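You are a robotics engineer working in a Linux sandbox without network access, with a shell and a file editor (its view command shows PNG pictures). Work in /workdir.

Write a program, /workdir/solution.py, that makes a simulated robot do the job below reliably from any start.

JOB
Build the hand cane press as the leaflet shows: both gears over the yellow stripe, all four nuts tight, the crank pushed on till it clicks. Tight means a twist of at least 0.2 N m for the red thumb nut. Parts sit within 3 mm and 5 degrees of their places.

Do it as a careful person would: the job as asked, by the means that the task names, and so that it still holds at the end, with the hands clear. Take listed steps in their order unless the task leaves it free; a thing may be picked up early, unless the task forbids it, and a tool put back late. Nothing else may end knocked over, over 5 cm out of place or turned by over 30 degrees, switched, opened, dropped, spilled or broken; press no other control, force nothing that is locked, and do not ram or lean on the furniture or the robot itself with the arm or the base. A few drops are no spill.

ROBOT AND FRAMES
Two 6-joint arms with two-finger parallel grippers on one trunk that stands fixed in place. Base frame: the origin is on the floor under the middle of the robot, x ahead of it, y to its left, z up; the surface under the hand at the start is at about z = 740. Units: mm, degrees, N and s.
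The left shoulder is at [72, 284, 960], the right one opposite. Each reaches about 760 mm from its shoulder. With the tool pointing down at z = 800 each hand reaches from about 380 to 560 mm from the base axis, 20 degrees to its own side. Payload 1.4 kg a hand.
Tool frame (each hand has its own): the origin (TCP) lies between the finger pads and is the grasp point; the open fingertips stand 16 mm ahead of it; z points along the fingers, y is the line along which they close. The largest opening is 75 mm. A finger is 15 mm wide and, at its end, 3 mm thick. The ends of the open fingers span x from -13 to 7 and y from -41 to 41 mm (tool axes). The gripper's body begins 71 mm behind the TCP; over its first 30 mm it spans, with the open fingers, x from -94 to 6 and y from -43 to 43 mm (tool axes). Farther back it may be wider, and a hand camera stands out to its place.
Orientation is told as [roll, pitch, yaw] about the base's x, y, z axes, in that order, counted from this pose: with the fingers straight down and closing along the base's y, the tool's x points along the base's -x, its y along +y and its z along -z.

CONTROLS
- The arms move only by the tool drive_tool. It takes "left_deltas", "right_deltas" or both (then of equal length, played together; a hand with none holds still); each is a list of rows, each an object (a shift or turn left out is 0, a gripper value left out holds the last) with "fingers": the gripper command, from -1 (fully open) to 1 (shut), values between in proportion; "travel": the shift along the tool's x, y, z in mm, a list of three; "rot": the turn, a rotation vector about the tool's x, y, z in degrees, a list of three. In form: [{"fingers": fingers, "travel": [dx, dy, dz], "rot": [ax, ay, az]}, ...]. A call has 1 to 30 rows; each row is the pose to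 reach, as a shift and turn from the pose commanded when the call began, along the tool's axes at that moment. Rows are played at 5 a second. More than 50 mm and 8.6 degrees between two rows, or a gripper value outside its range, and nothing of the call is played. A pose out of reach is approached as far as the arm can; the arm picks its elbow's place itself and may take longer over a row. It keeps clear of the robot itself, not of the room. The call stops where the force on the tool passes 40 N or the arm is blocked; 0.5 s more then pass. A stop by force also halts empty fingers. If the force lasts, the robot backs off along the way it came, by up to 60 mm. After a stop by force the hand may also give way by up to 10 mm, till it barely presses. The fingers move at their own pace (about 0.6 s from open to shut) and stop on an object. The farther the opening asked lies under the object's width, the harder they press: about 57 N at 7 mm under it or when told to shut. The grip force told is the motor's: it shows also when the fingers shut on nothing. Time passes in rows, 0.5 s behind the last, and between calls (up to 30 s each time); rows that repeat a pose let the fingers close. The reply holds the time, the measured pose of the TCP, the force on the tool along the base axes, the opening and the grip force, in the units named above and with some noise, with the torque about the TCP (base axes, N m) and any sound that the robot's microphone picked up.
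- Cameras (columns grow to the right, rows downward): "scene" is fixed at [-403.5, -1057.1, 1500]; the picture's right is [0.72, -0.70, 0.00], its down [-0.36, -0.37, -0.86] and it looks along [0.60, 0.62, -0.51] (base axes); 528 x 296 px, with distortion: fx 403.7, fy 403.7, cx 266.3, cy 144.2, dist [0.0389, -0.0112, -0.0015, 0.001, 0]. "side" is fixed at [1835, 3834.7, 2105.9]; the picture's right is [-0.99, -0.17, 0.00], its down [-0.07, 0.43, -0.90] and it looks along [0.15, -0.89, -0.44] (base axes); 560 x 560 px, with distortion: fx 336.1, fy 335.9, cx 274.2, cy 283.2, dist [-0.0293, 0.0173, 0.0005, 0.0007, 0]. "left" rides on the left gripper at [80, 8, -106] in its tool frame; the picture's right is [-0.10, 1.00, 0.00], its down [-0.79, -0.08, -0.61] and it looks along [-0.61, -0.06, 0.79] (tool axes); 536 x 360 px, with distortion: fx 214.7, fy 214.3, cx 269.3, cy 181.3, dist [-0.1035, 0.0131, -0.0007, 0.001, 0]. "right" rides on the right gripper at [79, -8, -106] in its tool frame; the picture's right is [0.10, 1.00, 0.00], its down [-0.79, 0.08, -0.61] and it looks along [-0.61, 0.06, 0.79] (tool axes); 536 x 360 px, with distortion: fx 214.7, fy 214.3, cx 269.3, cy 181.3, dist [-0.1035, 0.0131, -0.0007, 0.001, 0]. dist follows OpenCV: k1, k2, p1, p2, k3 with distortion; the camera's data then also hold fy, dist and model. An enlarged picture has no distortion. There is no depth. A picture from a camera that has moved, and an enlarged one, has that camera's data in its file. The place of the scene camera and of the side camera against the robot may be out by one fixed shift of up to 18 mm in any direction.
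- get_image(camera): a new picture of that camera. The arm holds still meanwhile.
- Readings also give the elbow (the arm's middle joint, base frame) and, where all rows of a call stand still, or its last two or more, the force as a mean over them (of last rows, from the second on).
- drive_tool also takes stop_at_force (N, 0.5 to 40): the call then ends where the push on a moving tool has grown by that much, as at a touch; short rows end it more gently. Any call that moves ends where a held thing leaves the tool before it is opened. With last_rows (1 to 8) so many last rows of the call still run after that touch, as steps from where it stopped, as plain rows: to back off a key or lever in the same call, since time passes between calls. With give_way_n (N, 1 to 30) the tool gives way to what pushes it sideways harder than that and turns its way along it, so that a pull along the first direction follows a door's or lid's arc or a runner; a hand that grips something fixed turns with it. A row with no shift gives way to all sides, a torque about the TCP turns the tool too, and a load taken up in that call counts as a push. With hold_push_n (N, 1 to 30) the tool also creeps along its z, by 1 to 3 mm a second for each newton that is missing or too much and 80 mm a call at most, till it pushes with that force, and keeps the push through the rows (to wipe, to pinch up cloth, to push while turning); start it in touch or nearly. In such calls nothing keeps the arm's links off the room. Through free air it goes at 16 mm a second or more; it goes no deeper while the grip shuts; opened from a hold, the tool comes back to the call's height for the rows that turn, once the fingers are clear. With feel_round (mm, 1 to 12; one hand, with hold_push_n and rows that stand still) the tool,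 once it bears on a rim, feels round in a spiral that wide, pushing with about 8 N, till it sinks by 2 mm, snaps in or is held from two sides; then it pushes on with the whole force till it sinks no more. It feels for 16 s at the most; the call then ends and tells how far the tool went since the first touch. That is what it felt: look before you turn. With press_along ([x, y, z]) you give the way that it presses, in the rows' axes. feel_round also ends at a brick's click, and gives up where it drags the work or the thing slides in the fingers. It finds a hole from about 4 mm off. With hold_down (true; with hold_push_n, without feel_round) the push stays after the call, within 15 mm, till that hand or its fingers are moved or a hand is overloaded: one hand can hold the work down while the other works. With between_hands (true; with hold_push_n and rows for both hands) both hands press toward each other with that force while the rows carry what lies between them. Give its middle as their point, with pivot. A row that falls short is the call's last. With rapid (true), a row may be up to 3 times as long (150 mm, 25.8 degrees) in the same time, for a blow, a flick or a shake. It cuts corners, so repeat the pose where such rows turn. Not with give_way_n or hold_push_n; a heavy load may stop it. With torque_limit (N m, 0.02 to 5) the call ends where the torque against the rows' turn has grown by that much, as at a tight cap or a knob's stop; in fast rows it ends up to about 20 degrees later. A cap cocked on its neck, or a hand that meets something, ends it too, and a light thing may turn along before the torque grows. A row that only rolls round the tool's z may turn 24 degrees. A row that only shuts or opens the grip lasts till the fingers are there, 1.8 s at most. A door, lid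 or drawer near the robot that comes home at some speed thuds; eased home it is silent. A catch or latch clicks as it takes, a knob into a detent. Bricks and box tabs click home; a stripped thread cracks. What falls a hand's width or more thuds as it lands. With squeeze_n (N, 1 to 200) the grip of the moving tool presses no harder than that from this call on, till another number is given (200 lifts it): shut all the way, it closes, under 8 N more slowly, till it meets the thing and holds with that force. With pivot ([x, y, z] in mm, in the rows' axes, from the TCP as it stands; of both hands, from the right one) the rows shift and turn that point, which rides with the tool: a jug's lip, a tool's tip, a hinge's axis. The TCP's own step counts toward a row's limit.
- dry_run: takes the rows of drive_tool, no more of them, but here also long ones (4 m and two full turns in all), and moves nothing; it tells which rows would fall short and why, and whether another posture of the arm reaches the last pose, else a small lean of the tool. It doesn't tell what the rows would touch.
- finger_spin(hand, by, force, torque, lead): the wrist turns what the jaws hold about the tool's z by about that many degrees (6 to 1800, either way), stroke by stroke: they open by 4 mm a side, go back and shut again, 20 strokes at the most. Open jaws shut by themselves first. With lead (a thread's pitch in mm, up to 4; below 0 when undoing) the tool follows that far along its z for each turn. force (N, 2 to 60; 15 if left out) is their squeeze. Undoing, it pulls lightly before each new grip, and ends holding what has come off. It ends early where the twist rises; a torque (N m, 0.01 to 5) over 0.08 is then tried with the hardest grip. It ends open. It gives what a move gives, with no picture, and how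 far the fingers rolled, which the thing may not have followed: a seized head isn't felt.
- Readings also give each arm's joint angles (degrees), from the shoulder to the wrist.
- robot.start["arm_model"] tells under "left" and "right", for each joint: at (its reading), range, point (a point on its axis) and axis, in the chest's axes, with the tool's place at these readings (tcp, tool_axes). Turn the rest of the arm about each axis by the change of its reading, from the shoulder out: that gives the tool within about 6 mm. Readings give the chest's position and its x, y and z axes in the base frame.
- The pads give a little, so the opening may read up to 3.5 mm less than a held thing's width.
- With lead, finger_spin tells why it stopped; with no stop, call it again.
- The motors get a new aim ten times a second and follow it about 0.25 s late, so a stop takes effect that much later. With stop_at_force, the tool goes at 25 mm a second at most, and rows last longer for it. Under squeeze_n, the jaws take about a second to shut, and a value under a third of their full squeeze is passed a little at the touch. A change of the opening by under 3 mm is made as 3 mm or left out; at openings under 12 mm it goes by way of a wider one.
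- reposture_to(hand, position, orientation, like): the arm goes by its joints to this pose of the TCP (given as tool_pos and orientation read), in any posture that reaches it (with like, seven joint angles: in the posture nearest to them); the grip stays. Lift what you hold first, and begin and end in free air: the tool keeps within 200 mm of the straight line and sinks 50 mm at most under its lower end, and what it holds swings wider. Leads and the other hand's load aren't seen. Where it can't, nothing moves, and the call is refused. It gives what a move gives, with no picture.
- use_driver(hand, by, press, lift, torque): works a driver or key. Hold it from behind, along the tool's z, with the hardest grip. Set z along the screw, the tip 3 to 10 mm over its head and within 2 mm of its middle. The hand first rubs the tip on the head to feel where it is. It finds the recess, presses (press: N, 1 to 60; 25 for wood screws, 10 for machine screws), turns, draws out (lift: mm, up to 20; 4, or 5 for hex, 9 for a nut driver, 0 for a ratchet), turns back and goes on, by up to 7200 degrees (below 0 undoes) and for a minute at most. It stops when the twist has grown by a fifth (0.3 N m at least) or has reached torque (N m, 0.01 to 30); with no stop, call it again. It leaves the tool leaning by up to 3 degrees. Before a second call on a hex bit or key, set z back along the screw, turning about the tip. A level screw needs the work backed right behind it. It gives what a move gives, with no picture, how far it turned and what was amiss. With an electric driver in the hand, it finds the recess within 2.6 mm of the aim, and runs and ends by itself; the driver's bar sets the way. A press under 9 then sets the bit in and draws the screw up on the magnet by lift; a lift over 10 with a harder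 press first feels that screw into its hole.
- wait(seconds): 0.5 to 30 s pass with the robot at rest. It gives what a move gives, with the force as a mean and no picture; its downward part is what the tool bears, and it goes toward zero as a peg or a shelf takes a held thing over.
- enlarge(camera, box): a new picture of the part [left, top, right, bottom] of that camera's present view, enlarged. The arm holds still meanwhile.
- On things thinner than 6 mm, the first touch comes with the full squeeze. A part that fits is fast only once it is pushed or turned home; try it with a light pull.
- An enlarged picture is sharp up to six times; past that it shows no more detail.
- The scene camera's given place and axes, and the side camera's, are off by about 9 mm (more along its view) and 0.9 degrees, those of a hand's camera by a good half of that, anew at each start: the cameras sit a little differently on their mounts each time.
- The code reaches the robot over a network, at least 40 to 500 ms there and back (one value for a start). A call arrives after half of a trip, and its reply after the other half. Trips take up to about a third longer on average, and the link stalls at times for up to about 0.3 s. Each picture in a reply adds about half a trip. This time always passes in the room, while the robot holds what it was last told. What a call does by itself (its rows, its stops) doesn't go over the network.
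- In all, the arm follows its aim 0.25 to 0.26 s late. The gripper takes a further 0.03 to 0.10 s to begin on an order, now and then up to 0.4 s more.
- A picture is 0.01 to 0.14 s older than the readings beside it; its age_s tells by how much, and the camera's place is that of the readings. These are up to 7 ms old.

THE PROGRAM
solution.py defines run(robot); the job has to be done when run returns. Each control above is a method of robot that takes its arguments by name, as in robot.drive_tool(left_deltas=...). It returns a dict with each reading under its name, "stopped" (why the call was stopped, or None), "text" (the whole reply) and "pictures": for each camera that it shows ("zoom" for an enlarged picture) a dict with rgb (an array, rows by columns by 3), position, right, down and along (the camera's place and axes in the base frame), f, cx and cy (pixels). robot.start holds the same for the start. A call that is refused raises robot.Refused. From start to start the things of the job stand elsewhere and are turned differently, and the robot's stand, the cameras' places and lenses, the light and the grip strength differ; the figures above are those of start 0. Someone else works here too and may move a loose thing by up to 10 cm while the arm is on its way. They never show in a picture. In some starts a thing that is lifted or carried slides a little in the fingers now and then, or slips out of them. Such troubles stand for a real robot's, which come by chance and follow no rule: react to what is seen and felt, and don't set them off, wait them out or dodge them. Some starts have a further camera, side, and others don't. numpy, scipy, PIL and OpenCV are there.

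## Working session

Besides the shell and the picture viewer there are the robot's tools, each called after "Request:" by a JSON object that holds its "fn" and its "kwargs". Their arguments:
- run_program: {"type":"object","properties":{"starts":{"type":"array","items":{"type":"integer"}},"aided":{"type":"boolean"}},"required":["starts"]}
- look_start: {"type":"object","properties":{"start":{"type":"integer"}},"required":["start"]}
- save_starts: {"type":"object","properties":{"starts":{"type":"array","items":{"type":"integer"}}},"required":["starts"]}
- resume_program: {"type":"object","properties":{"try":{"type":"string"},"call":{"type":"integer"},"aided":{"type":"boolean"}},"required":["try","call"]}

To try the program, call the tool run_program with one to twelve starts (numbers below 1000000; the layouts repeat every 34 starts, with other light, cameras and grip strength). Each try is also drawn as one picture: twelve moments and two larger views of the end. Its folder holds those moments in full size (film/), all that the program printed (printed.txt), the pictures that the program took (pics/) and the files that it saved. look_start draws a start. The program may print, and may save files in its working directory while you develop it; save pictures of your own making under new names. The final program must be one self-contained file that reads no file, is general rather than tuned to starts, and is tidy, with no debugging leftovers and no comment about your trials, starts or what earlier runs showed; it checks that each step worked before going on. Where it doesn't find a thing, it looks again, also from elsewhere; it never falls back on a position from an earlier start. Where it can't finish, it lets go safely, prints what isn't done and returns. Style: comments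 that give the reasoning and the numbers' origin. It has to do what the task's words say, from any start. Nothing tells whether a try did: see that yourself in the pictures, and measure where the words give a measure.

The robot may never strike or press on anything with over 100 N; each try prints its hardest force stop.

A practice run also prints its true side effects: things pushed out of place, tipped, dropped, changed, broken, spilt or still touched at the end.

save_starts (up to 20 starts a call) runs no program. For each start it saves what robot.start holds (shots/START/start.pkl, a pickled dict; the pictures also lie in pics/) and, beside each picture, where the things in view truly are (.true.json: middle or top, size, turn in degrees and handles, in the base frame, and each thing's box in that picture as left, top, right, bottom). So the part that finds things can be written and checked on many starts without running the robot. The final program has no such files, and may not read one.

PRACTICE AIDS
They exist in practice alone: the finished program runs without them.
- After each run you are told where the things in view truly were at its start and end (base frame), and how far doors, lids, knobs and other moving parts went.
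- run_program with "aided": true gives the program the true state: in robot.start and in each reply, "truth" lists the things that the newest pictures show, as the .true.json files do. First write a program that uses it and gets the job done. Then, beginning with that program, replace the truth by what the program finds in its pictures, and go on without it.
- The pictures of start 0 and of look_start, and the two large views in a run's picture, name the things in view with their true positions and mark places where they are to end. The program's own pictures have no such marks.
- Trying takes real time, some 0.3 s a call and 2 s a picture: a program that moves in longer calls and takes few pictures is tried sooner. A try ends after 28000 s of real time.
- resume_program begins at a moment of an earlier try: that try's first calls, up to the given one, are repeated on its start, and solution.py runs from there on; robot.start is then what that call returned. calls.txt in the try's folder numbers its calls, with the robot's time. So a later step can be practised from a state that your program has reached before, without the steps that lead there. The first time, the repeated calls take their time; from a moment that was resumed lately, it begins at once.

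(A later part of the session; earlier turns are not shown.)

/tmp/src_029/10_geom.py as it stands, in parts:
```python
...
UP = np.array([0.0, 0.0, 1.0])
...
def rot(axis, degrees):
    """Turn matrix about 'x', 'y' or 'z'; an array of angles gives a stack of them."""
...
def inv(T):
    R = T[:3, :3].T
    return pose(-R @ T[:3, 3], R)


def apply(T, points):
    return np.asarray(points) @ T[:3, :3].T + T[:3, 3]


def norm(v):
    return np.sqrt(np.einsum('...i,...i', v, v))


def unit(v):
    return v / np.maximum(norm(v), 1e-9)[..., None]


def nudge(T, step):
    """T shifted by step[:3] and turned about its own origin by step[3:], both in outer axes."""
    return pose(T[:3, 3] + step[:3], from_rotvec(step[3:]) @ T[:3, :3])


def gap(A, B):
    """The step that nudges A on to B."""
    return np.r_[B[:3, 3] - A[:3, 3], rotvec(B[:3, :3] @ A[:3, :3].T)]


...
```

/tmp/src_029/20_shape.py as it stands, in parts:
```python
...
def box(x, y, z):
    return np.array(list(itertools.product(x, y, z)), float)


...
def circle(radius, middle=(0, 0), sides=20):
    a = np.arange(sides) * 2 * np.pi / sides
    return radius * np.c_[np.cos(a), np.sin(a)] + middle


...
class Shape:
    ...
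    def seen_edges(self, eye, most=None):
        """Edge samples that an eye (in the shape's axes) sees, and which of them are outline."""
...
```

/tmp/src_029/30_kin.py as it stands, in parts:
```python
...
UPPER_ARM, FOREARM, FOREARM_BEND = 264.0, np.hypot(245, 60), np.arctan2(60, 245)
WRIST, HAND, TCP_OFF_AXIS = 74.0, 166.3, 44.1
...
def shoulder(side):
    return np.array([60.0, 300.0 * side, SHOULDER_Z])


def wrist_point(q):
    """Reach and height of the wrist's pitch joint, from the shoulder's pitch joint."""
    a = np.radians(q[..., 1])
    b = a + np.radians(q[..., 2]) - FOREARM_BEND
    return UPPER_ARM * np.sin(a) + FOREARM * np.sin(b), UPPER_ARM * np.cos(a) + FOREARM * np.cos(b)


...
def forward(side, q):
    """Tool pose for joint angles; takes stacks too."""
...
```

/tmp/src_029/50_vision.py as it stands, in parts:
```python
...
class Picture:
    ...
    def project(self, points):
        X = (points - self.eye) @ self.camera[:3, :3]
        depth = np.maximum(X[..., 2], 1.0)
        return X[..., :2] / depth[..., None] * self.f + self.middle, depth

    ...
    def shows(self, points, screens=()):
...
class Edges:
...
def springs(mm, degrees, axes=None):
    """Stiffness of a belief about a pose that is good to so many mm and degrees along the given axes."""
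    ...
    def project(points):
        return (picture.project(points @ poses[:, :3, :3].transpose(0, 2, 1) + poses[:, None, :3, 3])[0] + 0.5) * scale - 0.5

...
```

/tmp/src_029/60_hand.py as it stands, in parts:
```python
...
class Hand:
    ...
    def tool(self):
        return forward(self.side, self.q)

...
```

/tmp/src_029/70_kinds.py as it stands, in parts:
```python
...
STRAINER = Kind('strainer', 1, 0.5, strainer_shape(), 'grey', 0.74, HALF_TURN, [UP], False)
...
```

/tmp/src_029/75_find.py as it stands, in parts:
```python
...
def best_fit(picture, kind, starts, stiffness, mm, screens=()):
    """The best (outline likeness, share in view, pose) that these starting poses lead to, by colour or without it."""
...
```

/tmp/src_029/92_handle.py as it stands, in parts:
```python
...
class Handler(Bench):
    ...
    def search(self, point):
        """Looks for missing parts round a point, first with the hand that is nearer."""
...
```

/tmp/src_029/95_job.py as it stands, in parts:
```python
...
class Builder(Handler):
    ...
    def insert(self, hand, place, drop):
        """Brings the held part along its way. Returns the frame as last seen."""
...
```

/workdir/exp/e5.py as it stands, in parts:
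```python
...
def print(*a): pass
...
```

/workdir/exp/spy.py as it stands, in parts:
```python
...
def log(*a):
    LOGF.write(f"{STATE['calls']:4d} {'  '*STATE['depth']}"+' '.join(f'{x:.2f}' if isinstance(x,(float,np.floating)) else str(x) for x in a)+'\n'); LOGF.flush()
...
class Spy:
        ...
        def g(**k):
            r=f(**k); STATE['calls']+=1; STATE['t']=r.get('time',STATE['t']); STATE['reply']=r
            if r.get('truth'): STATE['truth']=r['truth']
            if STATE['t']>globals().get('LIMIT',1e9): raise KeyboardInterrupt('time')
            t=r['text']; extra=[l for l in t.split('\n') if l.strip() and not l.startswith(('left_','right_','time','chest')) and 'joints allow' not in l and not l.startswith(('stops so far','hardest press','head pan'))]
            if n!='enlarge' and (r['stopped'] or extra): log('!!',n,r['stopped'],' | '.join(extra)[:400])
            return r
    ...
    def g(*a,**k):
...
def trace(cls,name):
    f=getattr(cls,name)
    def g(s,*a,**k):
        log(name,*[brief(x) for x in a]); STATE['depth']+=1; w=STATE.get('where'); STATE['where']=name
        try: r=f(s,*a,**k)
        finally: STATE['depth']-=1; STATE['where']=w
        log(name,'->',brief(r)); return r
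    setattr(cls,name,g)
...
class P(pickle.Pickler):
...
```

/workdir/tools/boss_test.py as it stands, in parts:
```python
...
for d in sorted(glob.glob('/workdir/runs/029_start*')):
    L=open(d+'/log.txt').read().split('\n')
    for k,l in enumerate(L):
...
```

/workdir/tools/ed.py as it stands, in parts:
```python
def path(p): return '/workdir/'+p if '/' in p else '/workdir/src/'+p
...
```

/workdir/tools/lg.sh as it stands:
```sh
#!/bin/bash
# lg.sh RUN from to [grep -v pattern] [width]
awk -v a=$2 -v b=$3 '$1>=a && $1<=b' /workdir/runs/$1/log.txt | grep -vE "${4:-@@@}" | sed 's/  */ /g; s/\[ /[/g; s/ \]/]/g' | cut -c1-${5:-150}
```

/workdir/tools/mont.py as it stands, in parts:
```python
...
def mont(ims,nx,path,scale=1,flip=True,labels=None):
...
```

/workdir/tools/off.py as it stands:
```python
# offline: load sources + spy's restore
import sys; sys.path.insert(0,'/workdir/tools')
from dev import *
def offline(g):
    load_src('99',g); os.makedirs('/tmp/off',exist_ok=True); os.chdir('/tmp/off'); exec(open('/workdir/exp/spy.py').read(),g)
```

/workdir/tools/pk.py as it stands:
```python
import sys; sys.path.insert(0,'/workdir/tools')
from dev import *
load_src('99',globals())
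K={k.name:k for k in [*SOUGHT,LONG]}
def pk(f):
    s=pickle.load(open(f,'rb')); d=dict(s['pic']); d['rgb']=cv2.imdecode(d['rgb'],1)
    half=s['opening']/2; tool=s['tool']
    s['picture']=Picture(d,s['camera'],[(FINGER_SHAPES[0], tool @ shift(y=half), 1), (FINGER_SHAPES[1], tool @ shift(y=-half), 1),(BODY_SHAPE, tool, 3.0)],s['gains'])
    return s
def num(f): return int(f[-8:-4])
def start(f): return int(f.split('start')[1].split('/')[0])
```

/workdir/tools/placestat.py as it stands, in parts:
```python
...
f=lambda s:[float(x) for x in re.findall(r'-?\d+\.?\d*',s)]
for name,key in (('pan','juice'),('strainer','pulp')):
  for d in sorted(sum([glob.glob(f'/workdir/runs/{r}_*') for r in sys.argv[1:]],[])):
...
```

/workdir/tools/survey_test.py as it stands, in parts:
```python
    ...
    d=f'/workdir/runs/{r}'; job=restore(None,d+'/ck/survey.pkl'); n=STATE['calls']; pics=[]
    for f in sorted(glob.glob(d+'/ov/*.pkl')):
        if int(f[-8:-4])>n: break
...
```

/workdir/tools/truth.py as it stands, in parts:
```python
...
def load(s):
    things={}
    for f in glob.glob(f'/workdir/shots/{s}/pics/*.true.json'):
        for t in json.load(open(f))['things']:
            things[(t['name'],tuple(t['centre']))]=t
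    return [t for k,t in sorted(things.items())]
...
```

```bash
cd /workdir; grep -c "leant" runs/02[6-9]_start*/log.txt | grep -v ":0"; grep -h "leant" runs/02[6-9]_start*/log.txt | sed 's/.*the \(left\|right\)/\1/' | sort | uniq -c; cat runs/029_start51/printed.txt | head; ls runs/029_start51; cat > /tmp/t3.py <<'E'
import sys; sys.path.insert(0,'/workdir/tools')
from off import *
offline(globals())
import re
for d in sorted(glob.glob('/workdir/runs/02[6-9]_start*')):
    L=open(d+'/log.txt').read().split('\n'); TR=pickle.load(open(d+'/trace.pkl','rb')); on=False; o=[]
    for k,l in enumerate(L):
        w=l.split()
        if len(w)>3 and w[1]=='take' and w[2]=='->' and w[3]!='None': g=eval(w[3])
        if len(w)>3 and w[1]=='insert' and w[3].startswith('strainer'): on=True; G=STRAINER.grips[g]; o=[d[-7:],w[2][0],f'w{STRAINER.widths[g[0]]:.0f} z{G[:3,2].round(1)} x{G[:3,0].round(1)}']
        if not on: continue
        if 'HELD line_up' in l: lu=l.split('line_up')[1].split(']')[0]+']'
        if 'HELD insert' in l: o+=['lu',lu,'ins',l.split('insert')[1].split(']')[0]+']']
        if len(w)>2 and w[1]=='bed' and w[2]!='->': c0=int(w[0])
        if 'let_go ->' in l:
            t=[x for x in TR if c0<=x['call']<=int(w[0])]; P=[forward(x['side'],x['true']) for x in t]
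            W=pickle.load(open(sorted(f for f in glob.glob(d+'/ov/*.pkl') if int(f[-8:-4])<c0)[-1],'rb'))['press']
            o+=['bed',(W[:3,:3].T@(P[-1][:3,3]-P[0][:3,3])).round(1)]
        if 'best strainer' in l and 'bed' in o and 'chk' not in o: o+=['chk',l.split('[')[1][:16]]
        if 'TRUTH' in l:
            m=re.search(r'pulp\[[^\]]*\]',l); o.append(m and m.group(0)); print(re.sub(' +',' ',' '.join(map(str,o)))); on=False
E
python3 /tmp/t3.py
```

```text
runs/026_start15/log.txt:13
runs/029_start51/log.txt:7
      1 left forearm leant on something, up to 10 N
      1 left forearm leant on something, up to 10 N | hardest press of base, trunk or arm so far: 31 N
      1 left forearm leant on something, up to 12 N
      1 left forearm leant on something, up to 12 N | hardest press of base, trunk or arm so far: 31 N
      2 left forearm leant on something, up to 13 N
      2 left forearm leant on something, up to 15 N
      1 left forearm leant on something, up to 17 N
      1 left forearm leant on something, up to 19 N
      1 left forearm leant on something, up to 21 N
      1 left forearm leant on something, up to 27 N
      1 left forearm leant on something, up to 34 N | hardest press of base, trunk or arm so far: 31 N | stopped in row 3 (left hand): the arm was blocked; the commanded pose is now the measured one
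      1 left forearm leant on something, up to 4 N
      2 left forearm leant on something, up to 5 N
      2 left forearm leant on something, up to 6 N
      2 left forearm leant on something, up to 7 N
~~~^^
  File "solution.py", line 854, in relax
    self.play([self.q] * 2)
    ~~~~~~~~~^^^^^^^^^^^^^^
  File "solution.py", line 2604, in play_
    r=_play(s,aims,*a,**k)
  File "solution.py", line 806, in play
    self.take(self.robot.drive_tool(**{self.name + '_deltas': rows}, **options), command)
              ~~~~~~~~~~~~~~~~~~~~~^^^^^^^^^^^^^^^^^^^^^^^^^^^^^^^^^^^^^^^^^^^^
  File "solution.py", line 2454, in g
calls.txt
ck
film
film.png
log.txt
ov
pics
printed.txt
solution.py
trace.pklTraceback (most recent call last):
  File "/tmp/t3.py", line 19, in <module>
    if 'best strainer' in l and 'bed' in o and 'chk' not in o: o+=['chk',l.split('[')[1][:16]]
                                               ^^^^^^^^^^^^^^
ValueError: The truth value of an array with more than one element is ambiguous. Use a.any() or a.all()
```

```bash
cd /workdir; sed -i "s/o+=\['bed',\(.*\)\]$/o+=['bed',str(\1)]/" /tmp/t3.py; python3 /tmp/t3.py; grep -m3 "leant" runs/026_start15/log.txt | cut -c1-100; tools/lg.sh 029_start51 160 180 " fit |sight|-> None|line_up [l-]|advance l|settle|check_hold" 120 | sed 's/ open [0-9.]*//' | head -40
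```

```text
start11 l w40 z[ 0. 0.2 -1. ] x[-0. -1. -0.2] lu [ 0.3 -0. 32.1] ins [ 0.2 -0.2 28. ] bed [ 1.5 -1.2 0.9] chk -2. -0.3 -1.9 - pulp[1,-3,29]
start13 l w40 z[ 0. 0.3 -0.9] x[-0. -0.9 -0.3] lu [-0.8 0.2 33.4] ins [ 0.5 -0.1 30.2] bed [-2.3 -0.7 -1.3] chk -1.2 2.8 -1.3 - pulp[-3,-2,29]
start14 l w40 z[ 0. 0.5 -0.9] x[-0. -0.9 -0.5] lu [ 0.4 0.5 32.9] ins [-0.3 0.1 29.8] bed [ 0.3 -0.9 -0.2] chk -1.5 0.5 -1. pulp[-1,-2,29]
start15 l w40 z[ 0. 0.5 -0.9] x[-0. -0.9 -0.5] lu [-0.5 -0.4 32.5] ins [ 0.5 2.3 31.4] bed [-4.1 -7. -3.8] chk -1.3 0.5 0.9 - pulp[-5,-8,25]
start16 l w40 z[ 0. 0.2 -1. ] x[-0. -1. -0.2] lu [-0.8 -0.4 33.3] ins [ 1.7 1.2 30.3] bed [-2.6 -2.3 -1.7] chk -0.4 1.5 -1.2 - pulp[-1,-1,29]
start18 l w40 z[ 0. 0.3 -0.9] x[-0. -0.9 -0.3] lu [-0.5 0.6 33.1] ins [ 0.5 0.8 30.4] bed [-1. -0.9 -1. ] chk 1.5 0.6 -0.5 - pulp[-1,-2,29]
start19 l w40 z[ 0. 0.3 -0.9] x[-0. -0.9 -0.3] lu [ 0.8 -0.8 33.6] ins [-0.2 1.3 30.3] bed [-0.3 -2.6 -1.4] chk -2. 0.8 -1.9 pulp[0,-3,29]
_start6 l w40 z[ 0. 0.2 -1. ] x[-0. -1. -0.2] lu [ 0.2 1. 33.5] ins [ 0.9 0.7 29.6] bed [-1.7 -1.3 -0.1] chk -1.2 2.4 -1.4 pulp[-2,-2,29]
_start7 l w40 z[ 0. 0.3 -0.9] x[-0. -0.9 -0.3] lu [ 0.1 0.8 32.4] ins [-0.3 1.2 29.4] bed [ 0.4 -1. -0.1] chk -0.8 1. -1.1 pulp[0,-1,29]
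_start8 l w40 z[ 0. 0.3 -0.9] x[-0. -0.9 -0.3] lu [-0.1 0.2 32. ] ins [-0.2 0.1 28.9] bed [ 0.1 -0.9 -0.1] chk -1.8 0.6 -1.2 - pulp[-1,-2,29]
start35 l w40 z[ 0. 0.3 -0.9] x[-0. -0.9 -0.3] lu [ 0.2 0.1 32.7] ins [ 0.1 0.2 30. ] bed [-0.4 -0.6 -1.3] chk -2. 0.3 -1.3 pulp[0,-2,29]
start36 l w40 z[ 0. 0.2 -1. ] x[-0. -1. -0.2] lu [ 0.2 -0.7 32.5] ins [ 0. 1.1 29.2] bed [ 0.9 -0.6 -0.4] chk -1.5 -0.3 -1.5 - pulp[1,-2,29]
start37 l w40 z[ 0. 0.2 -1. ] x[-0. -1. -0.2] lu [ 0.9 -1.6 33.1] ins [ 0.4 1.3 30.5] bed [ 0.1 -2.5 -2.8] chk -2.3 -0.9 -1.3 - pulp[2,-3,29]
start38 l w40 z[ 0. 0.3 -0.9] x[-0. -0.9 -0.3] lu [ 0. 0. 33.6] ins [-0.3 0. 30.9] bed [-0.6 -0.3 -2.1] chk -0.8 2. -1.1 pulp[-1,-1,29]
start39 l w40 z[ 0. 0.3 -0.9] x[-0. -0.9 -0.3] lu [ 2. 2.3 35.6] ins [ 1.4 0.3 29.6] bed [-1.2 -0.8 -0.7] chk -2.1 -0.8 -1. - pulp[1,-2,29]
start43 l w40 z[ 0. 0.3 -0.9] x[-0. -0.9 -0.3] lu [ 0.1 -0.3 32.4] ins [ 0.3 0.5 30.1] bed [-0.5 -0.8 -1. ] chk -1.4 1.6 -1. pulp[-2,-2,29]
start44 l w40 z[ 0. 0.3 -0.9] x[-0. -0.9 -0.3] lu [ 0.1 -0.4 32.1] ins [ 0.9 1.4 30.1] bed [-0.3 0.3 0.4] chk 1.4 0.3 -1.7 - pulp[0,1,29]
start46 l w40 z[ 0. 0.5 -0.9] x[-0. -0.9 -0.5] lu [-0.2 0.5 33. ] ins [ 1.1 1.7 31.3] bed [-0.7 -0.4 -1.9] chk -0.7 -0.4 -1.2 - pulp[1,-1,29]
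start51 l w40 z[ 0. 0.5 -0.9] x[-0. -0.9 -0.5] lu [ 0.2 0.1 32.6] ins [-0.8 -0.2 28.9] bed [-0.1 0. 0.4] chk -0.7 1.8 -0.8 pulp[-2,-1,29]
start55 l w40 z[ 0. 0.2 -1. ] x[-0. -1. -0.2] lu [-0.6 -0. 32.1] ins [-0.2 0.4 29.6] bed [-0.2 -0.6 0.4] chk -1.1 1.1 -1.6 - pulp[-1,-2,29]
1521         !! drive_tool None the left forearm leant on something, up to 7 N
1522         !! drive_tool None the left forearm leant on something, up to 15 N
1523         !! drive_tool None the left forearm leant on something, up to 15 N
 160 HELD line_up [-0.3 0.2 103.7] [0.1 -0.1 -0.2] F [0.2 0.1 -1.8]
 161 left glide [441.5 19.1 836.8] miss [1. -0.3 4.2 -0.3 -0.4 -0.1] F [4.6 -3.8 -0.8]
 162 left rattle [441.5 19.1 836.8] miss [-1.3 1.9 -4.3 0.5 0.6 0.2] F [-1. 0.6 -0.7]
 163 left glide [441.4 19. 826.6] miss [0.4 -1.7 3.3 -0.2 -0.3 -0.] F [12.2 -9.2 0.2]
 164 left glide [441.3 18.9 816.4] miss [-0.7 0.6 -2.7 0.5 0.5 0.] F [-11.1 10.4 -0.3]
 165 left glide [441.2 18.9 806.3] miss [1.6 0. 2.8 -0.2 -0.2 0.2] F [11.1 -10.4 -1.4]
 166 left glide [441.2 18.8 796.1] miss [-1.1 -0.2 -0.5 0.3 0.3 -0.1] F [-6.8 6.6 0.2]
 167 left glide [441.1 18.7 785.9] miss [1.6 -2.5 8.2 -0.3 -0.5 -0.] F [-4.3 3.9 1.1]
 168 !! drive_tool None the left forearm leant on something, up to 4 N
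 168 left rattle [441.1 18.7 785.9] miss [-0.7 1.9 -2.6 0.4 0.4 0.1] F [-3.3 3.1 -1.3]
 168 advance -> True
 170 best pan 0.85 0.18 [0.2 0.3 -0.2 -0. -0.2 0.5]
 173 !! drive_tool None the left forearm leant on something, up to 5 N
 173 HELD line_up [0.1 1.2 42.] [0.2 0. 0.1] F [0.8 -1. -0.7]
 174 !! drive_tool None the left forearm leant on something, up to 5 N
 174 left glide [439.9 17.3 778.7] miss [2.5 -0.6 4.1 -0.4 -0.6 0.2] F [7.3 -6.7 2.2]
 175 !! drive_tool None the left forearm leant on something, up to 6 N
 175 left rattle [439.9 17.3 778.7] miss [2.7 -0.2 2.3 -0.2 -0.6 0.4] F [-10.3 10.1 1.1]
 176 !! drive_tool None the left forearm leant on something, up to 7 N
 176 left glide [439.8 17.3 771.7] miss [4. -1.7 8.4 -0.7 -1.1 0.1] F [5.3 -2.5 2.1]
 177 !! drive_tool None the left forearm leant on something, up to 6 N
 177 left rattle [439.8 17.3 771.7] miss [6.2 -1.2 6.3 -0.8 -1.2 0.4] F [4.1 -2.9 0.8]
 178 !! drive_tool None the left forearm leant on something, up to 10 N
 178 left rattle [439.8 17.3 771.7] miss [6. -0.9 5. -0.9 -1.2 0.5] F [-0.4 2.1 3.7]
 178 advance -> False
 179 left glide [439.9 17.3 785.7] miss [1.8 2. -4.4 0.1 0. 0.] F [-2.3 2.1 -2.6]
 179 MISHAP the pan has slid too far in the fingers
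 179 empty_hands
```

```bash
cd /workdir; cat src/30_kin.py; tools/lg.sh 026_start15 1505 1525 " fit |sight|-> None|best" 130 | head -24
```

```text
# ----------------------------------------------------------------------------
# Arm kinematics. Lengths and ranges are those of robot.start['arm_model'].
# Joints: shoulder yaw, shoulder pitch, elbow, wrist pitch, wrist yaw, roll.
# ----------------------------------------------------------------------------
SIDES = {'left': 1, 'right': -1}
SHOULDER_Z = 960.0
UPPER_ARM, FOREARM, FOREARM_BEND = 264.0, np.hypot(245, 60), np.arctan2(60, 245)
WRIST, HAND, TCP_OFF_AXIS = 74.0, 166.3, 44.1
TOOL_AXES = np.array([[0, 0, 1.0], [0, 1, 0], [-1, 0, 0]])
TOOL_DOWN = np.diag([-1.0, 1, -1])
# The elbow is straight at 14 degrees; swung in by over 80 degrees, an arm meets the other one.
LOWEST = np.array([-80.0, -60, 20, -88, -88, -118])
HIGHEST = np.array([80.0, 110, 168, 88, 88, 118])


def shoulder(side):
    return np.array([60.0, 300.0 * side, SHOULDER_Z])


def wrist_point(q):
    """Reach and height of the wrist's pitch joint, from the shoulder's pitch joint."""
    a = np.radians(q[..., 1])
    b = a + np.radians(q[..., 2]) - FOREARM_BEND
    return UPPER_ARM * np.sin(a) + FOREARM * np.sin(b), UPPER_ARM * np.cos(a) + FOREARM * np.cos(b)


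def two_links(reach, height):
    """Shoulder pitch and elbow for a wrist point; out of reach the arm is straight."""
    cosine = (reach ** 2 + height ** 2 - UPPER_ARM ** 2 - FOREARM ** 2) / (2 * UPPER_ARM * FOREARM)
    e = np.arccos(np.clip(cosine, -1, 1))
    a = np.arctan2(reach, height) - np.arctan2(FOREARM * np.sin(e), UPPER_ARM + FOREARM * np.cos(e))
    return np.degrees(a), np.degrees(e + FOREARM_BEND)


def forward(side, q):
    """Tool pose for joint angles; takes stacks too."""
    q = np.asarray(q, float)
    pitch = q[..., 1] + q[..., 2] + q[..., 3] - 90
    reach, height = wrist_point(q)
    reach, height = reach + 20 + WRIST * np.cos(np.radians(pitch)), height - WRIST * np.sin(np.radians(pitch))
    yaw = rot('z', q[..., 0])
    R = yaw @ rot('y', pitch) @ rot('z', -q[..., 4]) @ rot('x', q[..., 5]) @ TOOL_AXES
    T = np.zeros(q.shape[:-1] + (4, 4))
    T[..., :3, :3], T[..., 3, 3] = R, 1
    T[..., :3, 3] = (shoulder(side) + yaw[..., 0] * reach[..., None] + UP * height[..., None]
                     + HAND * R[..., 2] + TCP_OFF_AXIS * R[..., 0])
    return T


def joints(side, T):
    """Joint angles for a tool pose; takes stacks too. See Hand.slack for whether they can be had."""
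    R = T[..., :3, :3]
    w = T[..., :3, 3] - HAND * R[..., 2] - TCP_OFF_AXIS * R[..., 0] - shoulder(side)
    yaw = np.degrees(np.arctan2(w[..., 1], w[..., 0]))
    R = rot('z', -yaw) @ R
    swing = -np.degrees(np.arcsin(np.clip(R[..., 1, 2], -1, 1)))
    pitch = np.arctan2(-R[..., 2, 2], R[..., 0, 2])
    a, e = two_links(norm(w[..., :2]) - 20 - WRIST * np.cos(pitch), w[..., 2] + WRIST * np.sin(pitch))
    pitch = np.degrees(pitch)
    M = rot('z', swing) @ rot('y', -pitch) @ R @ TOOL_AXES.T
    return np.stack([yaw, a, e, pitch - a - e + 90, swing, np.degrees(np.arctan2(M[..., 2, 1], M[..., 1, 1]))], -1)


def sag(q):
    """How far the arm's weight bends the three pitch joints beyond their readings, in degrees.

    Each bends in step with the levers of what hangs on it; the rates come from sightings of a fixed thing.
    """
    elbow, wrist = UPPER_ARM * np.sin(np.radians(q[..., 1])), wrist_point(q)[0]
    pitch = np.radians(q[..., 1] + q[..., 2] + q[..., 3] - 90)
    hand = (WRIST + 56 * np.cos(np.radians(q[..., 4]))) * np.cos(pitch)
    bend = np.zeros_like(q)
    bend[..., 1], bend[..., 2] = (elbow + 2 * wrist + hand) / 1800, (2 * (wrist - elbow) + hand) / 1400
    bend[..., 3] = hand / 280
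    return bend


def levers(side, q, point):
    """How many mm a point (tool axes) moves along x, y and z for each degree of each joint: 6 rows."""
    T = forward(side, q + np.vstack([np.zeros(6), 0.1 * np.eye(6)]))
    places = T[:, :3, :3] @ point + T[:, :3, 3]
    return (places[1:] - places[0]) / 0.1


def raised(q, height):
    """The posture with the wrist at least this high above the shoulder, drawn in if it must be."""
    reach, now = wrist_point(q)
    if height <= now:
        return q
    out = q.copy()
    out[1:3] = two_links(min(reach, np.sqrt(495 ** 2 - height ** 2)), height)
    out[3] = np.clip(q[1:4].sum() - out[1:3].sum(), -80, 80)
    return out


1505 left glide [679.2 75.9 813.7] miss [-4.7 2.3 -11.8 0.2 0.5 0.1] F [9. -3.9 -5.] open 57.20
1505 check_hold left
1506 check_hold -> True
1506 take -> (153,0)
1506 put_down left T[530.1 208.5 761.3]
1507 left arch [1.3 41.8 89.8 33.1 43.2 67.6] miss [-1.9 3.3 -12.7 0.6 1. -0.1] dq [0.24, 1.68, -0.19, -0.1, -0.49, 0.59]
1507 check_hold left
1508 check_hold -> True
1509 left glide [523.3 226.9 763.] miss [6.7 -0.9 3.2 -1. -1.4 -0.6] F [-2.4 0.2 4.7] open 57.20
1510 left glide [523.3 226.9 757.] miss [7.4 -3.3 7.3 -1.5 -1.5 -0.7] F [-1.2 1. 6.9] open 57.20
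1510 let_go left
1512 left grip 69.20 -> 69.50 0.0 moved [0.8 -0.4 -2.3 -0.1 0.1 -0.]
1513 left glide [523.9 227.1 820.] miss [-0.3 3.7 -8.1 0.4 0.5 -0.] F [3.8 0.3 -3.] open 69.50
1513 move -> True
1513 fit_one (long roller>[0. 0. 126.5])
1513 put_in (long roller>[0. 0. 126.5])
1513 fetch (long roller>[0. 0. 126.5])
1513 take long roller@[615.1 478.9 770.2] 1 .
1514 left arch [26.4 64.5 50.4 26.9 36.2 16.4] miss [18. -69.6 34.8 -6.1 -3.8 -10.4] dq [-4.71, -0.27, -4.27, 3.5, 9.07, -0.04]
1514 inspect left long roller@[615.1 478.9 770.2]
1515 inspect -> True
1516 left arch [26.4 64.5 50.4 26.9 36.2 16.4] miss [21.3 -68.5 29.2 -5.3 -4.4 -10.4] dq [-4.84, 0.32, -4.02, 1.94, 8.61, 0.19]
1516 inspect left long roller@[615.1 478.9 770.2]
1517 inspect -> True
```

```bash
cd /workdir; cat > /tmp/t4.py <<'E'
import sys; sys.path.insert(0,'/workdir/tools')
from off import *
offline(globals())
for d in sorted(glob.glob('/workdir/runs/029_start*')):
    TR=pickle.load(open(d+'/trace.pkl','rb')); fs=sorted(glob.glob(d+'/ov/*.pkl')); best=[]
    W=pickle.load(open([f for f in fs if int(f[-8:-4])>140][0],'rb'))['press']
    tops=apply(W,box((-64,64),(-30,30),[181]))
    for t in TR:
        if t['call']<130 or t['call']>260: continue
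        q=t['true']; reach,height=wrist_point(q); yaw=rot('z',q[0])
        wrist=shoulder(t['side'])+yaw[:,0]*(reach+20)+UP*height
        b=np.radians(q[1]+q[2]); back=-(yaw[:,0]*np.sin(b)+UP*np.cos(b))
        b=np.radians(q[1]+q[2])-2*FOREARM_BEND; 
        res=[]
        for bb in (np.radians(q[1]+q[2]),np.radians(q[1]+q[2])-FOREARM_BEND,np.radians(q[1]+q[2])-2*FOREARM_BEND):
            back=-(yaw[:,0]*np.sin(bb)+UP*np.cos(bb)); s=np.clip((tops-wrist)@back,0,245); dist=norm(wrist+s[:,None]*back-tops); res+=[dist.min().round(),s[dist.argmin()].round()]
        best.append((res[0],t['call'],res,q.round()))
    best.sort(key=lambda x:x[0]); print(d[-2:],best[0][1:])
    if d.endswith('51'):
        for b in sorted(best,key=lambda x:x[1]):
            if 165<=b[1]<=179: print('   ',b[1],[float(x) for x in b[2]],b[3])
E
python3 /tmp/t4.py | sed 's/np.float64//g'; python3 -c "
import pickle;s=pickle.load(open('/workdir/shots/0/start.pkl','rb'));print(s['arm_model']['left'])" | cut -c1-1200
```

```text
35 (243, [(86.0), (0.0), (86.0), (0.0), (86.0), (0.0)], array([26., 56., 85., -8., -7., -7.]))
36 (136, [(117.0), (0.0), (116.0), (1.0), (113.0), (27.0)], array([-29.,  46.,  88.,  46.,  -2.,  59.]))
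37 (146, [(118.0), (0.0), (118.0), (0.0), (117.0), (20.0)], array([-24.,  43.,  94.,  43.,  -0.,  64.]))
38 (208, [(116.0), (0.0), (116.0), (0.0), (116.0), (0.0)], array([-37.,  44.,  89.,  29., -12., -35.]))
39 (182, [(229.0), (0.0), (229.0), (0.0), (218.0), (80.0)], array([-36.,  40.,  69.,  67.,  -8.,  53.]))
43 (174, [(114.0), (0.0), (114.0), (0.0), (112.0), (38.0)], array([-34.,  51.,  79.,  50.,  -1.,  53.]))
44 (157, [(114.0), (0.0), (114.0), (0.0), (113.0), (29.0)], array([-31.,  47.,  86.,  46.,  -1.,  56.]))
46 (154, [(115.0), (0.0), (113.0), (21.0), (105.0), (46.0)], array([-39.,  56.,  69.,  55.,   0.,  50.]))
51 (178, [(109.0), (0.0), (109.0), (0.0), (95.0), (82.0)], array([-41.,  68.,  46.,  67.,  -3.,  49.]))
    165 [137.0, 0.0, 135.0, 69.0, 115.0, 98.0] [-41.  67.  41.  75.  -3.  49.]
    166 [123.0, 0.0, 123.0, 0.0, 106.0, 92.0] [-42.  68.  42.  73.  -3.  49.]
    167 [123.0, 0.0, 123.0, 0.0, 106.0, 91.0] [-42.  68.  43.  72.  -3.  49.]
    168 [113.0, 0.0, 113.0, 0.0, 98.0, 87.0] [-41.  68.  44.  71.  -3.  49.]
    171 [116.0, 0.0, 116.0, 0.0, 102.0, 87.0] [-42.  68.  45.  71.  -3.  49.]
    172 [116.0, 0.0, 116.0, 0.0, 103.0, 86.0] [-42.  67.  45.  71.  -3.  49.]
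    173 [115.0, 0.0, 115.0, 0.0, 101.0, 87.0] [-42.  68.  44.  71.  -3.  49.]
    174 [113.0, 0.0, 113.0, 0.0, 100.0, 84.0] [-42.  67.  46.  69.  -3.  49.]
    175 [111.0, 0.0, 111.0, 0.0, 98.0, 84.0] [-42.  68.  45.  69.  -3.  49.]
    176 [112.0, 0.0, 112.0, 0.0, 99.0, 82.0] [-42.  67.  46.  68.  -3.  49.]
    177 [110.0, 0.0, 110.0, 0.0, 96.0, 83.0] [-41.  68.  46.  68.  -3.  49.]
    178 [109.0, 0.0, 109.0, 0.0, 95.0, 82.0] [-41.  68.  46.  67.  -3.  49.]
    179 [111.0, 0.0, 111.0, 0.0, 97.0, 85.0] [-41.  68.  45.  70.  -3.  49.]
55 (151, [(114.0), (0.0), (114.0), (0.0), (114.0), (0.0)], array([-14.,  39., 101.,  41.,   1.,  71.]))
{'at': [51.46, 32.61, 0.0, 59.7, 87.25, 89.45, 51.23], 'range': [[-148.0, 173.0], [-88.0, 118.0], [0.0, 0.0], [2.0, 175.0], [-88.0, 88.0], [2.0, 178.0], [-118.0, 118.0]], 'point': [[60.0, 300.0, -40.9], [72.4, 284.3, 0.0], [72.4, 284.3, 0.0], [161.1, 173.1, 222.4], [315.1, -20.3, 272.5], [340.1, -51.6, 198.8], [315.4, -21.2, 163.2]], 'axis': [[0.0, 0.0, -1.0], [0.7822, 0.6231, 0.0], [0.0, 0.0, 0.0], [0.7822, 0.6231, 0.0], [0.7822, 0.6231, 0.0], [0.6231, -0.7821, 0.0076], [0.0028, 0.012, 0.9999]], 'slides': [False, False, False, False, False, False, False], 'tcp': [271.0, -22.5, 32.3], 'tool_axes': [[-1.0, 0.004, 0.0027], [0.004, 0.9999, -0.012], [-0.0028, -0.012, -0.9999]]}
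```

```bash
cd /workdir; cat > /tmp/t4.py <<'E'
import sys; sys.path.insert(0,'/workdir/tools')
from off import *
offline(globals())
for d in sorted(glob.glob('/workdir/runs/02[69]_start*')):
    TR=pickle.load(open(d+'/trace.pkl','rb')); fs=sorted(glob.glob(d+'/ov/*.pkl')); best=[]
    L=open(d+'/log.txt').read().split('\n'); c=[int(l.split()[0]) for l in L if 'CHECKPOINT s0_0' in l]
    if not c: continue
    W=pickle.load(open([f for f in fs if int(f[-8:-4])<=c[0]][-1],'rb'))['press']
    tops=apply(W,box((-64,64),(-30,30),[181]))
    for t in TR:
        if t['part']!='pan' or t['where'] not in('advance','line_up','bed'): continue
        q=t['true']; T=forward(t['side'],q); kn=T[:3,3]-HAND*T[:3,2]-TCP_OFF_AXIS*T[:3,0]
        R=rot('z',q[0])@rot('y',q[1]+q[2]+q[3]-90)
        loc=(tops-kn)@R; k=norm(loc).argmin(); best.append((norm(loc).min(),t['call'],loc[np.argsort(norm(loc))[:2]].round().tolist()))
    best.sort(key=lambda x:x[0]); print(d[-11:],round(best[0][0]),best[0][1:])
    if d.endswith('51'):
        for b in sorted(best,key=lambda x:x[1]):
            if 165<=b[1]<=179 or 225<b[1]<232: print('   ',b[1:])
E
python3 /tmp/t4.py; grep -n "leant" runs/029_start51/log.txt | cut -c1-20
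```

```text
026_start11 68 (119, [[16.0, -66.0, -1.0], [15.0, -42.0, 54.0]])
026_start13 67 (248, [[17.0, 33.0, -55.0], [18.0, 68.0, -7.0]])
026_start14 70 (132, [[20.0, 34.0, -58.0], [21.0, -67.0, 21.0]])
323: 168         !! 
333: 173         !! 
338: 174         !! 
340: 175         !! 
342: 176         !! 
344: 177         !! 
346: 178         !! Traceback (most recent call last):
  File "/tmp/t4.py", line 15, in <module>
    best.sort(key=lambda x:x[0]); print(d[-11:],round(best[0][0]),best[0][1:])
                                                      ~~~~^^^
IndexError: list index out of range
```

View /workdir/runs/029_start51/film.png

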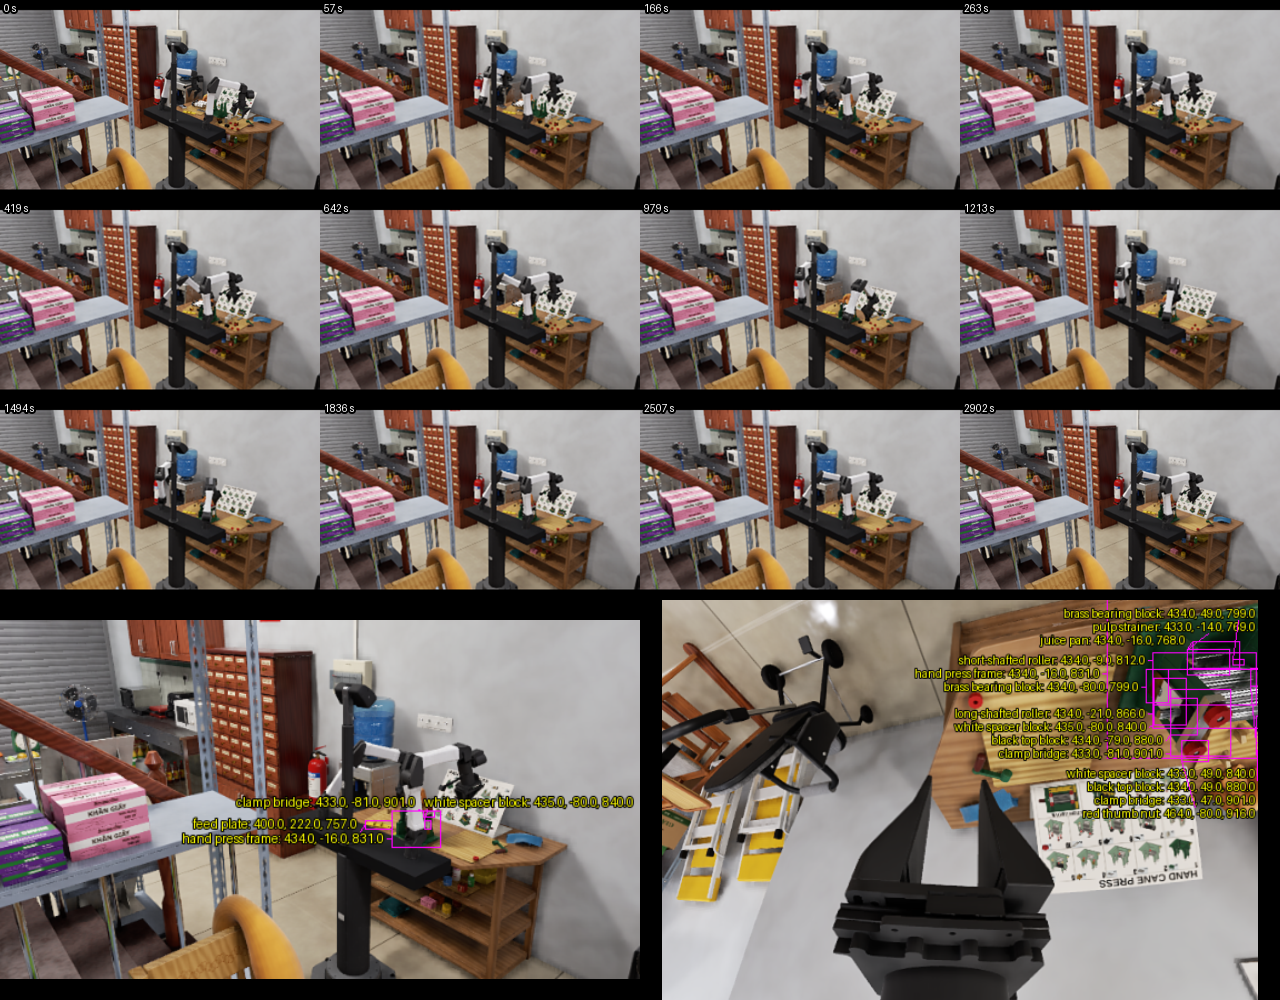

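```bash
cd /workdir; sed -i 's/^    best.sort/    if not best: continue\n    best.sort/' /tmp/t4.py; python3 /tmp/t4.py
```

```text
026_start11 68 (119, [[16.0, -66.0, -1.0], [15.0, -42.0, 54.0]])
026_start13 67 (248, [[17.0, 33.0, -55.0], [18.0, 68.0, -7.0]])
026_start14 70 (132, [[20.0, 34.0, -58.0], [21.0, -67.0, 21.0]])
026_start16 67 (135, [[18.0, -33.0, 55.0], [20.0, -65.0, 4.0]])
026_start18 71 (147, [[21.0, -65.0, 17.0], [20.0, 38.0, -59.0]])
026_start19 69 (134, [[18.0, 38.0, -55.0], [18.0, -65.0, 21.0]])
/026_start6 64 (131, [[23.0, 33.0, -49.0], [25.0, 64.0, 2.0]])
/026_start7 66 (132, [[18.0, 29.0, -57.0], [19.0, 66.0, -9.0]])
/026_start8 72 (185, [[23.0, -65.0, 17.0], [22.0, 39.0, -57.0]])
029_start35 70 (144, [[23.0, -65.0, 14.0], [23.0, -30.0, 62.0]])
029_start36 71 (136, [[20.0, 40.0, -56.0], [20.0, -69.0, 12.0]])
029_start37 73 (146, [[22.0, -69.0, 3.0], [22.0, -42.0, 56.0]])
029_start38 70 (159, [[23.0, -64.0, 19.0], [22.0, 40.0, -57.0]])
029_start39 66 (505, [[25.0, -34.0, 50.0], [25.0, -68.0, 1.0]])
029_start43 67 (174, [[20.0, -62.0, 17.0], [20.0, -26.0, 65.0]])
029_start44 68 (157, [[20.0, -63.0, 15.0], [21.0, -29.0, 64.0]])
029_start46 70 (154, [[19.0, 32.0, -59.0], [19.0, -66.0, 24.0]])
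029_start51 62 (177, [[19.0, -21.0, 55.0], [20.0, -61.0, 9.0]])
    (165, [[48.0, -23.0, 57.0], [50.0, -62.0, 12.0]])
    (166, [[33.0, -20.0, 57.0], [36.0, -59.0, 12.0]])
    (167, [[33.0, -20.0, 56.0], [36.0, -59.0, 10.0]])
    (168, [[21.0, -22.0, 57.0], [24.0, -61.0, 11.0]])
    (171, [[26.0, -19.0, 57.0], [28.0, -58.0, 12.0]])
    (172, [[28.0, -58.0, 13.0], [25.0, -19.0, 58.0]])
    (173, [[24.0, -19.0, 57.0], [27.0, -58.0, 11.0]])
    (174, [[22.0, -19.0, 56.0], [24.0, -59.0, 11.0]])
    (175, [[20.0, -19.0, 56.0], [22.0, -59.0, 11.0]])
    (176, [[21.0, -19.0, 56.0], [22.0, -58.0, 11.0]])
    (177, [[19.0, -21.0, 55.0], [20.0, -61.0, 9.0]])
    (178, [[18.0, -22.0, 55.0], [19.0, -61.0, 10.0]])
    (226, [[38.0, -66.0, 17.0], [37.0, -28.0, 63.0]])
    (229, [[34.0, -65.0, 18.0], [34.0, -26.0, 64.0]])
    (230, [[35.0, -65.0, 17.0], [35.0, -26.0, 63.0]])
    (231, [[33.0, -64.0, 17.0], [33.0, -25.0, 63.0]])
029_start55 70 (151, [[18.0, 67.0, 5.0], [19.0, 47.0, -51.0]])
```

```bash
cd /workdir; cat > /tmp/t5.py <<'E'
import sys; sys.path.insert(0,'/workdir/tools')
from off import *
offline(globals())
for d in sorted(glob.glob('/workdir/runs/029_start*')):
    L=open(d+'/log.txt').read().split('\n'); cur=None
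    for k,l in enumerate(L):
        w=l.split()
        if len(w)>3 and w[1]=='take' and w[2]!='->': cur=dict(kind=w[2],n=[],sn=0,ins=False,c=w[0])
        if not cur: continue
        if len(w)>2 and w[1]=='check_hold' and w[2]!='->': cur['n'].append(int(w[0])+1)
        if len(w)>3 and w[1]=='insert' and w[2]!='->': cur['ins']=True
        if 'advance -> False' in l:
            cur['sn']+=1; cur.setdefault('first',len(cur['n']))
        if ('insert ->' in l or 'MISHAP' in l) and cur['ins']:
            if cur['kind'] in sys.argv[1:]:
                S=[pickle.load(open(f'{d}/ov/{n:04d}.pkl','rb')) for n in cur['n']]; H=[s['held'] for s in S]
                look=unit((inv(H[0])@inv(S[0]['tool'])@S[0]['camera'])[:3,3])
                print(d[-2:],cur['c'],cur['kind'],'snags',cur['sn'],'look',look.round(1),'z',H[0][2,:3].round(1),'swing',[int(round(gap(H[0],h)[4])) for h in H[1:14]],'first snag after',cur.get('first'))
            cur=None
E
python3 /tmp/t5.py brass white black | sed 's/  */ /g' | awk '{ if ($5>0 || $0 ~ /swing.*[ \[]-?([4-9]|1[0-9])[],]/) print; else n++} END {print n, "others"}'
```

```text
35 247 brass snags 14 look [ 0. -1. 0.3] z [-0. 0.6 -0.8] swing [10, 10, 10, 10, 10, 10, 10, 10, 10, 10, 10, 10, 10] first snag after 3
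35 579 white snags 0 look [ 0.1 -1. 0. ] z [-0. 0.9 -0.5] swing [-5, -6] first snag after None
35 664 black snags 1 look [0.9 0. 0.4] z [-0.5 -0. -0.9] swing [9, 9] first snag after 3
37 201 brass snags 0 look [ 0. -0.9 0.3] z [-0. 0.6 -0.8] swing [10, 8, 0] first snag after None
37 384 white snags 0 look [-0. -1. 0.2] z [ 0. 0.8 -0.6] swing [-5, 3] first snag after None
38 419 white snags 8 look [-0. -0.9 0.3] z [ 0. 0.6 -0.8] swing [0, 9, 10, 10, 10, 10, 10, 10, 10, 10, 10, 10, 7] first snag after 3
38 591 black snags 1 look [ 0. -0.8 0.6] z [ 0. 0.3 -0.9] swing [-3, 1, 1, 0] first snag after 3
43 269 brass snags 0 look [-0. -1. 0.3] z [ 0. 0.6 -0.8] swing [3, 4, 0] first snag after None
44 356 white snags 1 look [ 0. -1. 0.2] z [-0. 0.8 -0.6] swing [-3, -3, -3] first snag after 4
51 332 brass snags 14 look [-0.1 -1. 0.3] z [-0. 0.6 -0.8] swing [8, 5, 5, 7, 12, 12, 12, 12, 12, 8, 8, 8, 8] first snag after 3
54 others
```

```bash
cd /workdir; cat > /tmp/t6.py <<'E'
import sys; sys.path.insert(0,'/workdir/tools')
from pk import *
ims=[]
for s0,c in ((35,247),(37,201),(38,419),(51,332),(35,664),(43,269)):
    d=f'/workdir/runs/029_start{s0}'; L=open(d+'/log.txt').read().split('\n')
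    n=[int(w[0])+1 for w in map(str.split,L) if len(w)>2 and w[1]=='check_hold' and w[2]!='->' and int(w[0])>c][:3]
    h0=pk(f'{d}/ov/{n[0]:04d}.pkl')['held']
    for m in n:
        s=pk(f'{d}/ov/{m:04d}.pkl'); tool=s['tool']; kind=K[s['kind']]; out=[]
        for a in range(-12,17,4):
            T=tool@nudge(h0,np.r_[0,0,0,0,a,0])
            sc,sh,T2=best_fit(s['picture'],kind,[T],springs((3,.7,3),(1.5,.3,1.5),tool[:3,:3]),5); out.append(sc)
            if a==0: T0=T2
        print(s0,m,kind.name,np.round(out,2))
        if m==n[1]:
            pic=s['picture']; im=(255*np.clip(pic.rgb/255,0,1)**0.7).astype(np.uint8).copy(); S=kind.shape
            kk,_=S.seen_edges(apply(inv(T0),pic.eye)); X=apply(T0,S.points[kk]); X=X[pic.shows(X)]
            for a_,b_ in pic.project(X)[0].round().astype(int): cv2.circle(im,(int(a_),int(b_)),0,(0,255,255),-1)
            ims.append(im[::-1,::-1].copy())
mont(ims,3,w=480,h=360,flip=False)
E
python3 /tmp/t6.py
```

```text
35 254 brass block [0.7  0.69 0.81 0.76 0.81 0.84 0.81 0.77]
35 257 brass block [0.69 0.7  0.84 0.77 0.77 0.86 0.86 0.81]
35 260 brass block [0.63 0.68 0.87 0.8  0.77 0.85 0.83 0.8 ]
37 211 brass block [0.54 0.69 0.69 0.82 0.72 0.81 0.81 0.82]
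37 214 brass block [0.63 0.57 0.6  0.79 0.7  0.79 0.8  0.84]
37 217 brass block [0.65 0.72 0.7  0.85 0.79 0.77 0.71 0.8 ]
38 430 white block [0.68 0.68 0.74 0.79 0.77 0.83 0.81 0.79]
38 433 white block [0.63 0.65 0.69 0.75 0.71 0.77 0.72 0.69]
38 436 white block [0.63 0.61 0.67 0.71 0.71 0.74 0.66 0.68]
51 340 brass block [0.56 0.64 0.68 0.8  0.81 0.83 0.82 0.79]
51 343 brass block [0.68 0.66 0.74 0.82 0.78 0.8  0.83 0.81]
51 346 brass block [0.68 0.74 0.75 0.82 0.77 0.76 0.8  0.69]
35 678 black block [0.6  0.62 0.62 0.63 0.7  0.87 0.71 0.71]
35 681 black block [0.59 0.57 0.56 0.59 0.74 0.83 0.73 0.67]
35 684 black block [0.54 0.53 0.54 0.64 0.73 0.87 0.69 0.73]
43 280 brass block [0.6  0.64 0.73 0.82 0.77 0.82 0.86 0.84]
43 283 brass block [0.61 0.57 0.7  0.8  0.78 0.81 0.86 0.83]
43 286 brass block [0.61 0.68 0.74 0.84 0.8  0.77 0.85 0.82]
```

View /workdir/view/a.png

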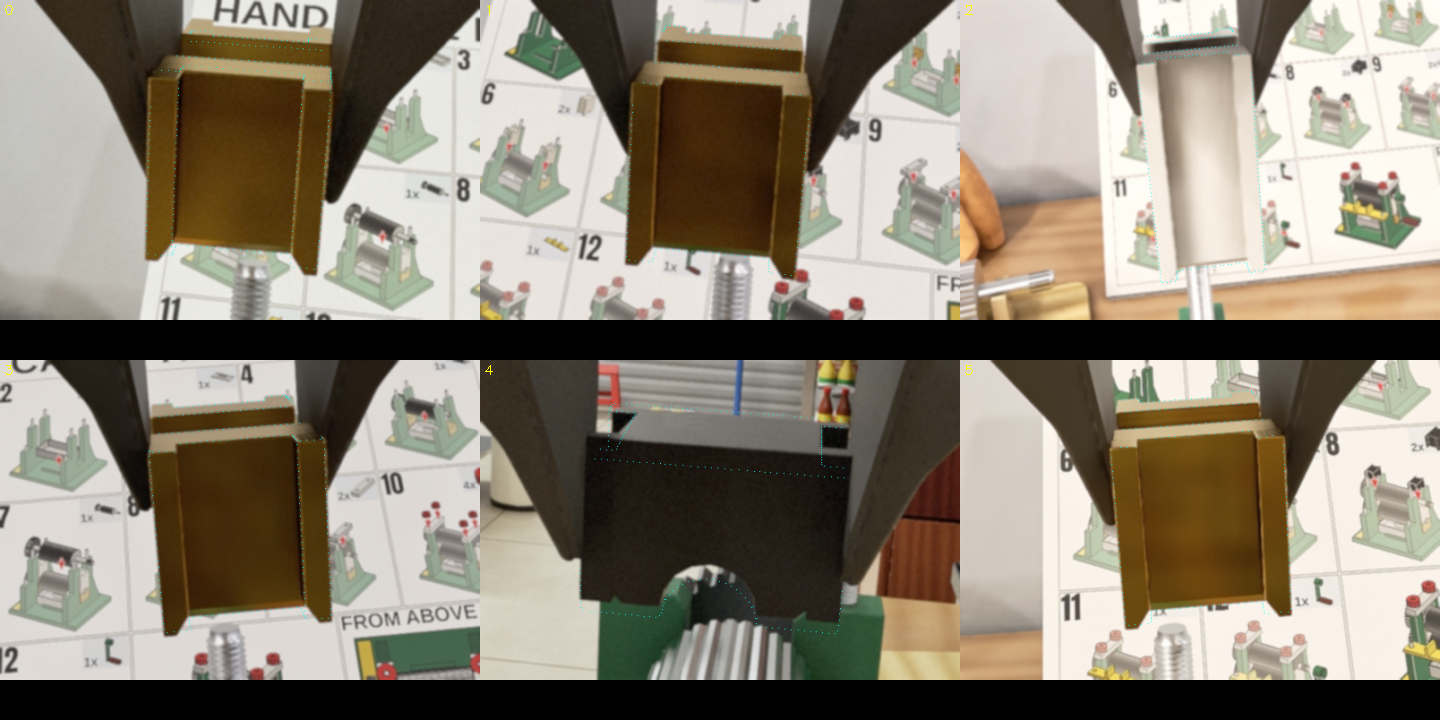

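```bash
cd /workdir; grep -n "CHECKPOINT s[78]\|MISHAP" runs/029_start51/log.txt | cut -d: -f2- | cut -c1-80 | tail -12; python3 - <<'E'
import re
L=open('/workdir/runs/029_start51/log.txt').read().split('\n')
on=False;o=[]
for l in L:
    w=l.split()
    if len(w)>2 and w[1]=='screw_down' and w[2]!='->': o.append('\n'+w[0]+' '+l.split('screw_down')[1])
    if 'nut_height ->' in l: o.append('h'+w[-1])
    if 'torque_limit' in l: o.append(('R' if "'rapid': True" in l else 'S' if 'rapid' in l else 'T')+('+' if '} True' in l else 'x')+re.search(r'M \[.*?, .*?, (.*?)\]',l).group(1))
    if 'tighten ->' in l: o.append('TIGHT'+w[-1])
    if 'MISHAP' in l: o.append('MISHAP')
print(' '.join(o)[:2500])
E
```

```text
 179       MISHAP the pan has slid too far in the fingers
 511       MISHAP the brass block would not go in
 766 CHECKPOINT s7_0 call 766 t 1066.30 cpu 62.50 rss 579 02:12:53
 792 CHECKPOINT s7_1 call 792 t 1095.20 cpu 63.21 rss 579 02:13:45
 913 CHECKPOINT s8_0 call 913 t 1290.60 cpu 67.04 rss 579 02:20:13
1065 CHECKPOINT s8_1 call 1065 t 1530.00 cpu 71.01 rss 579 02:27:59
1330     MISHAP a nut does not get tight
1620     MISHAP a nut does not get tight
1910     MISHAP a nut does not get tightTraceback (most recent call last):
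  File "<stdin>", line 8, in <module>
AttributeError: 'NoneType' object has no attribute 'group'
```

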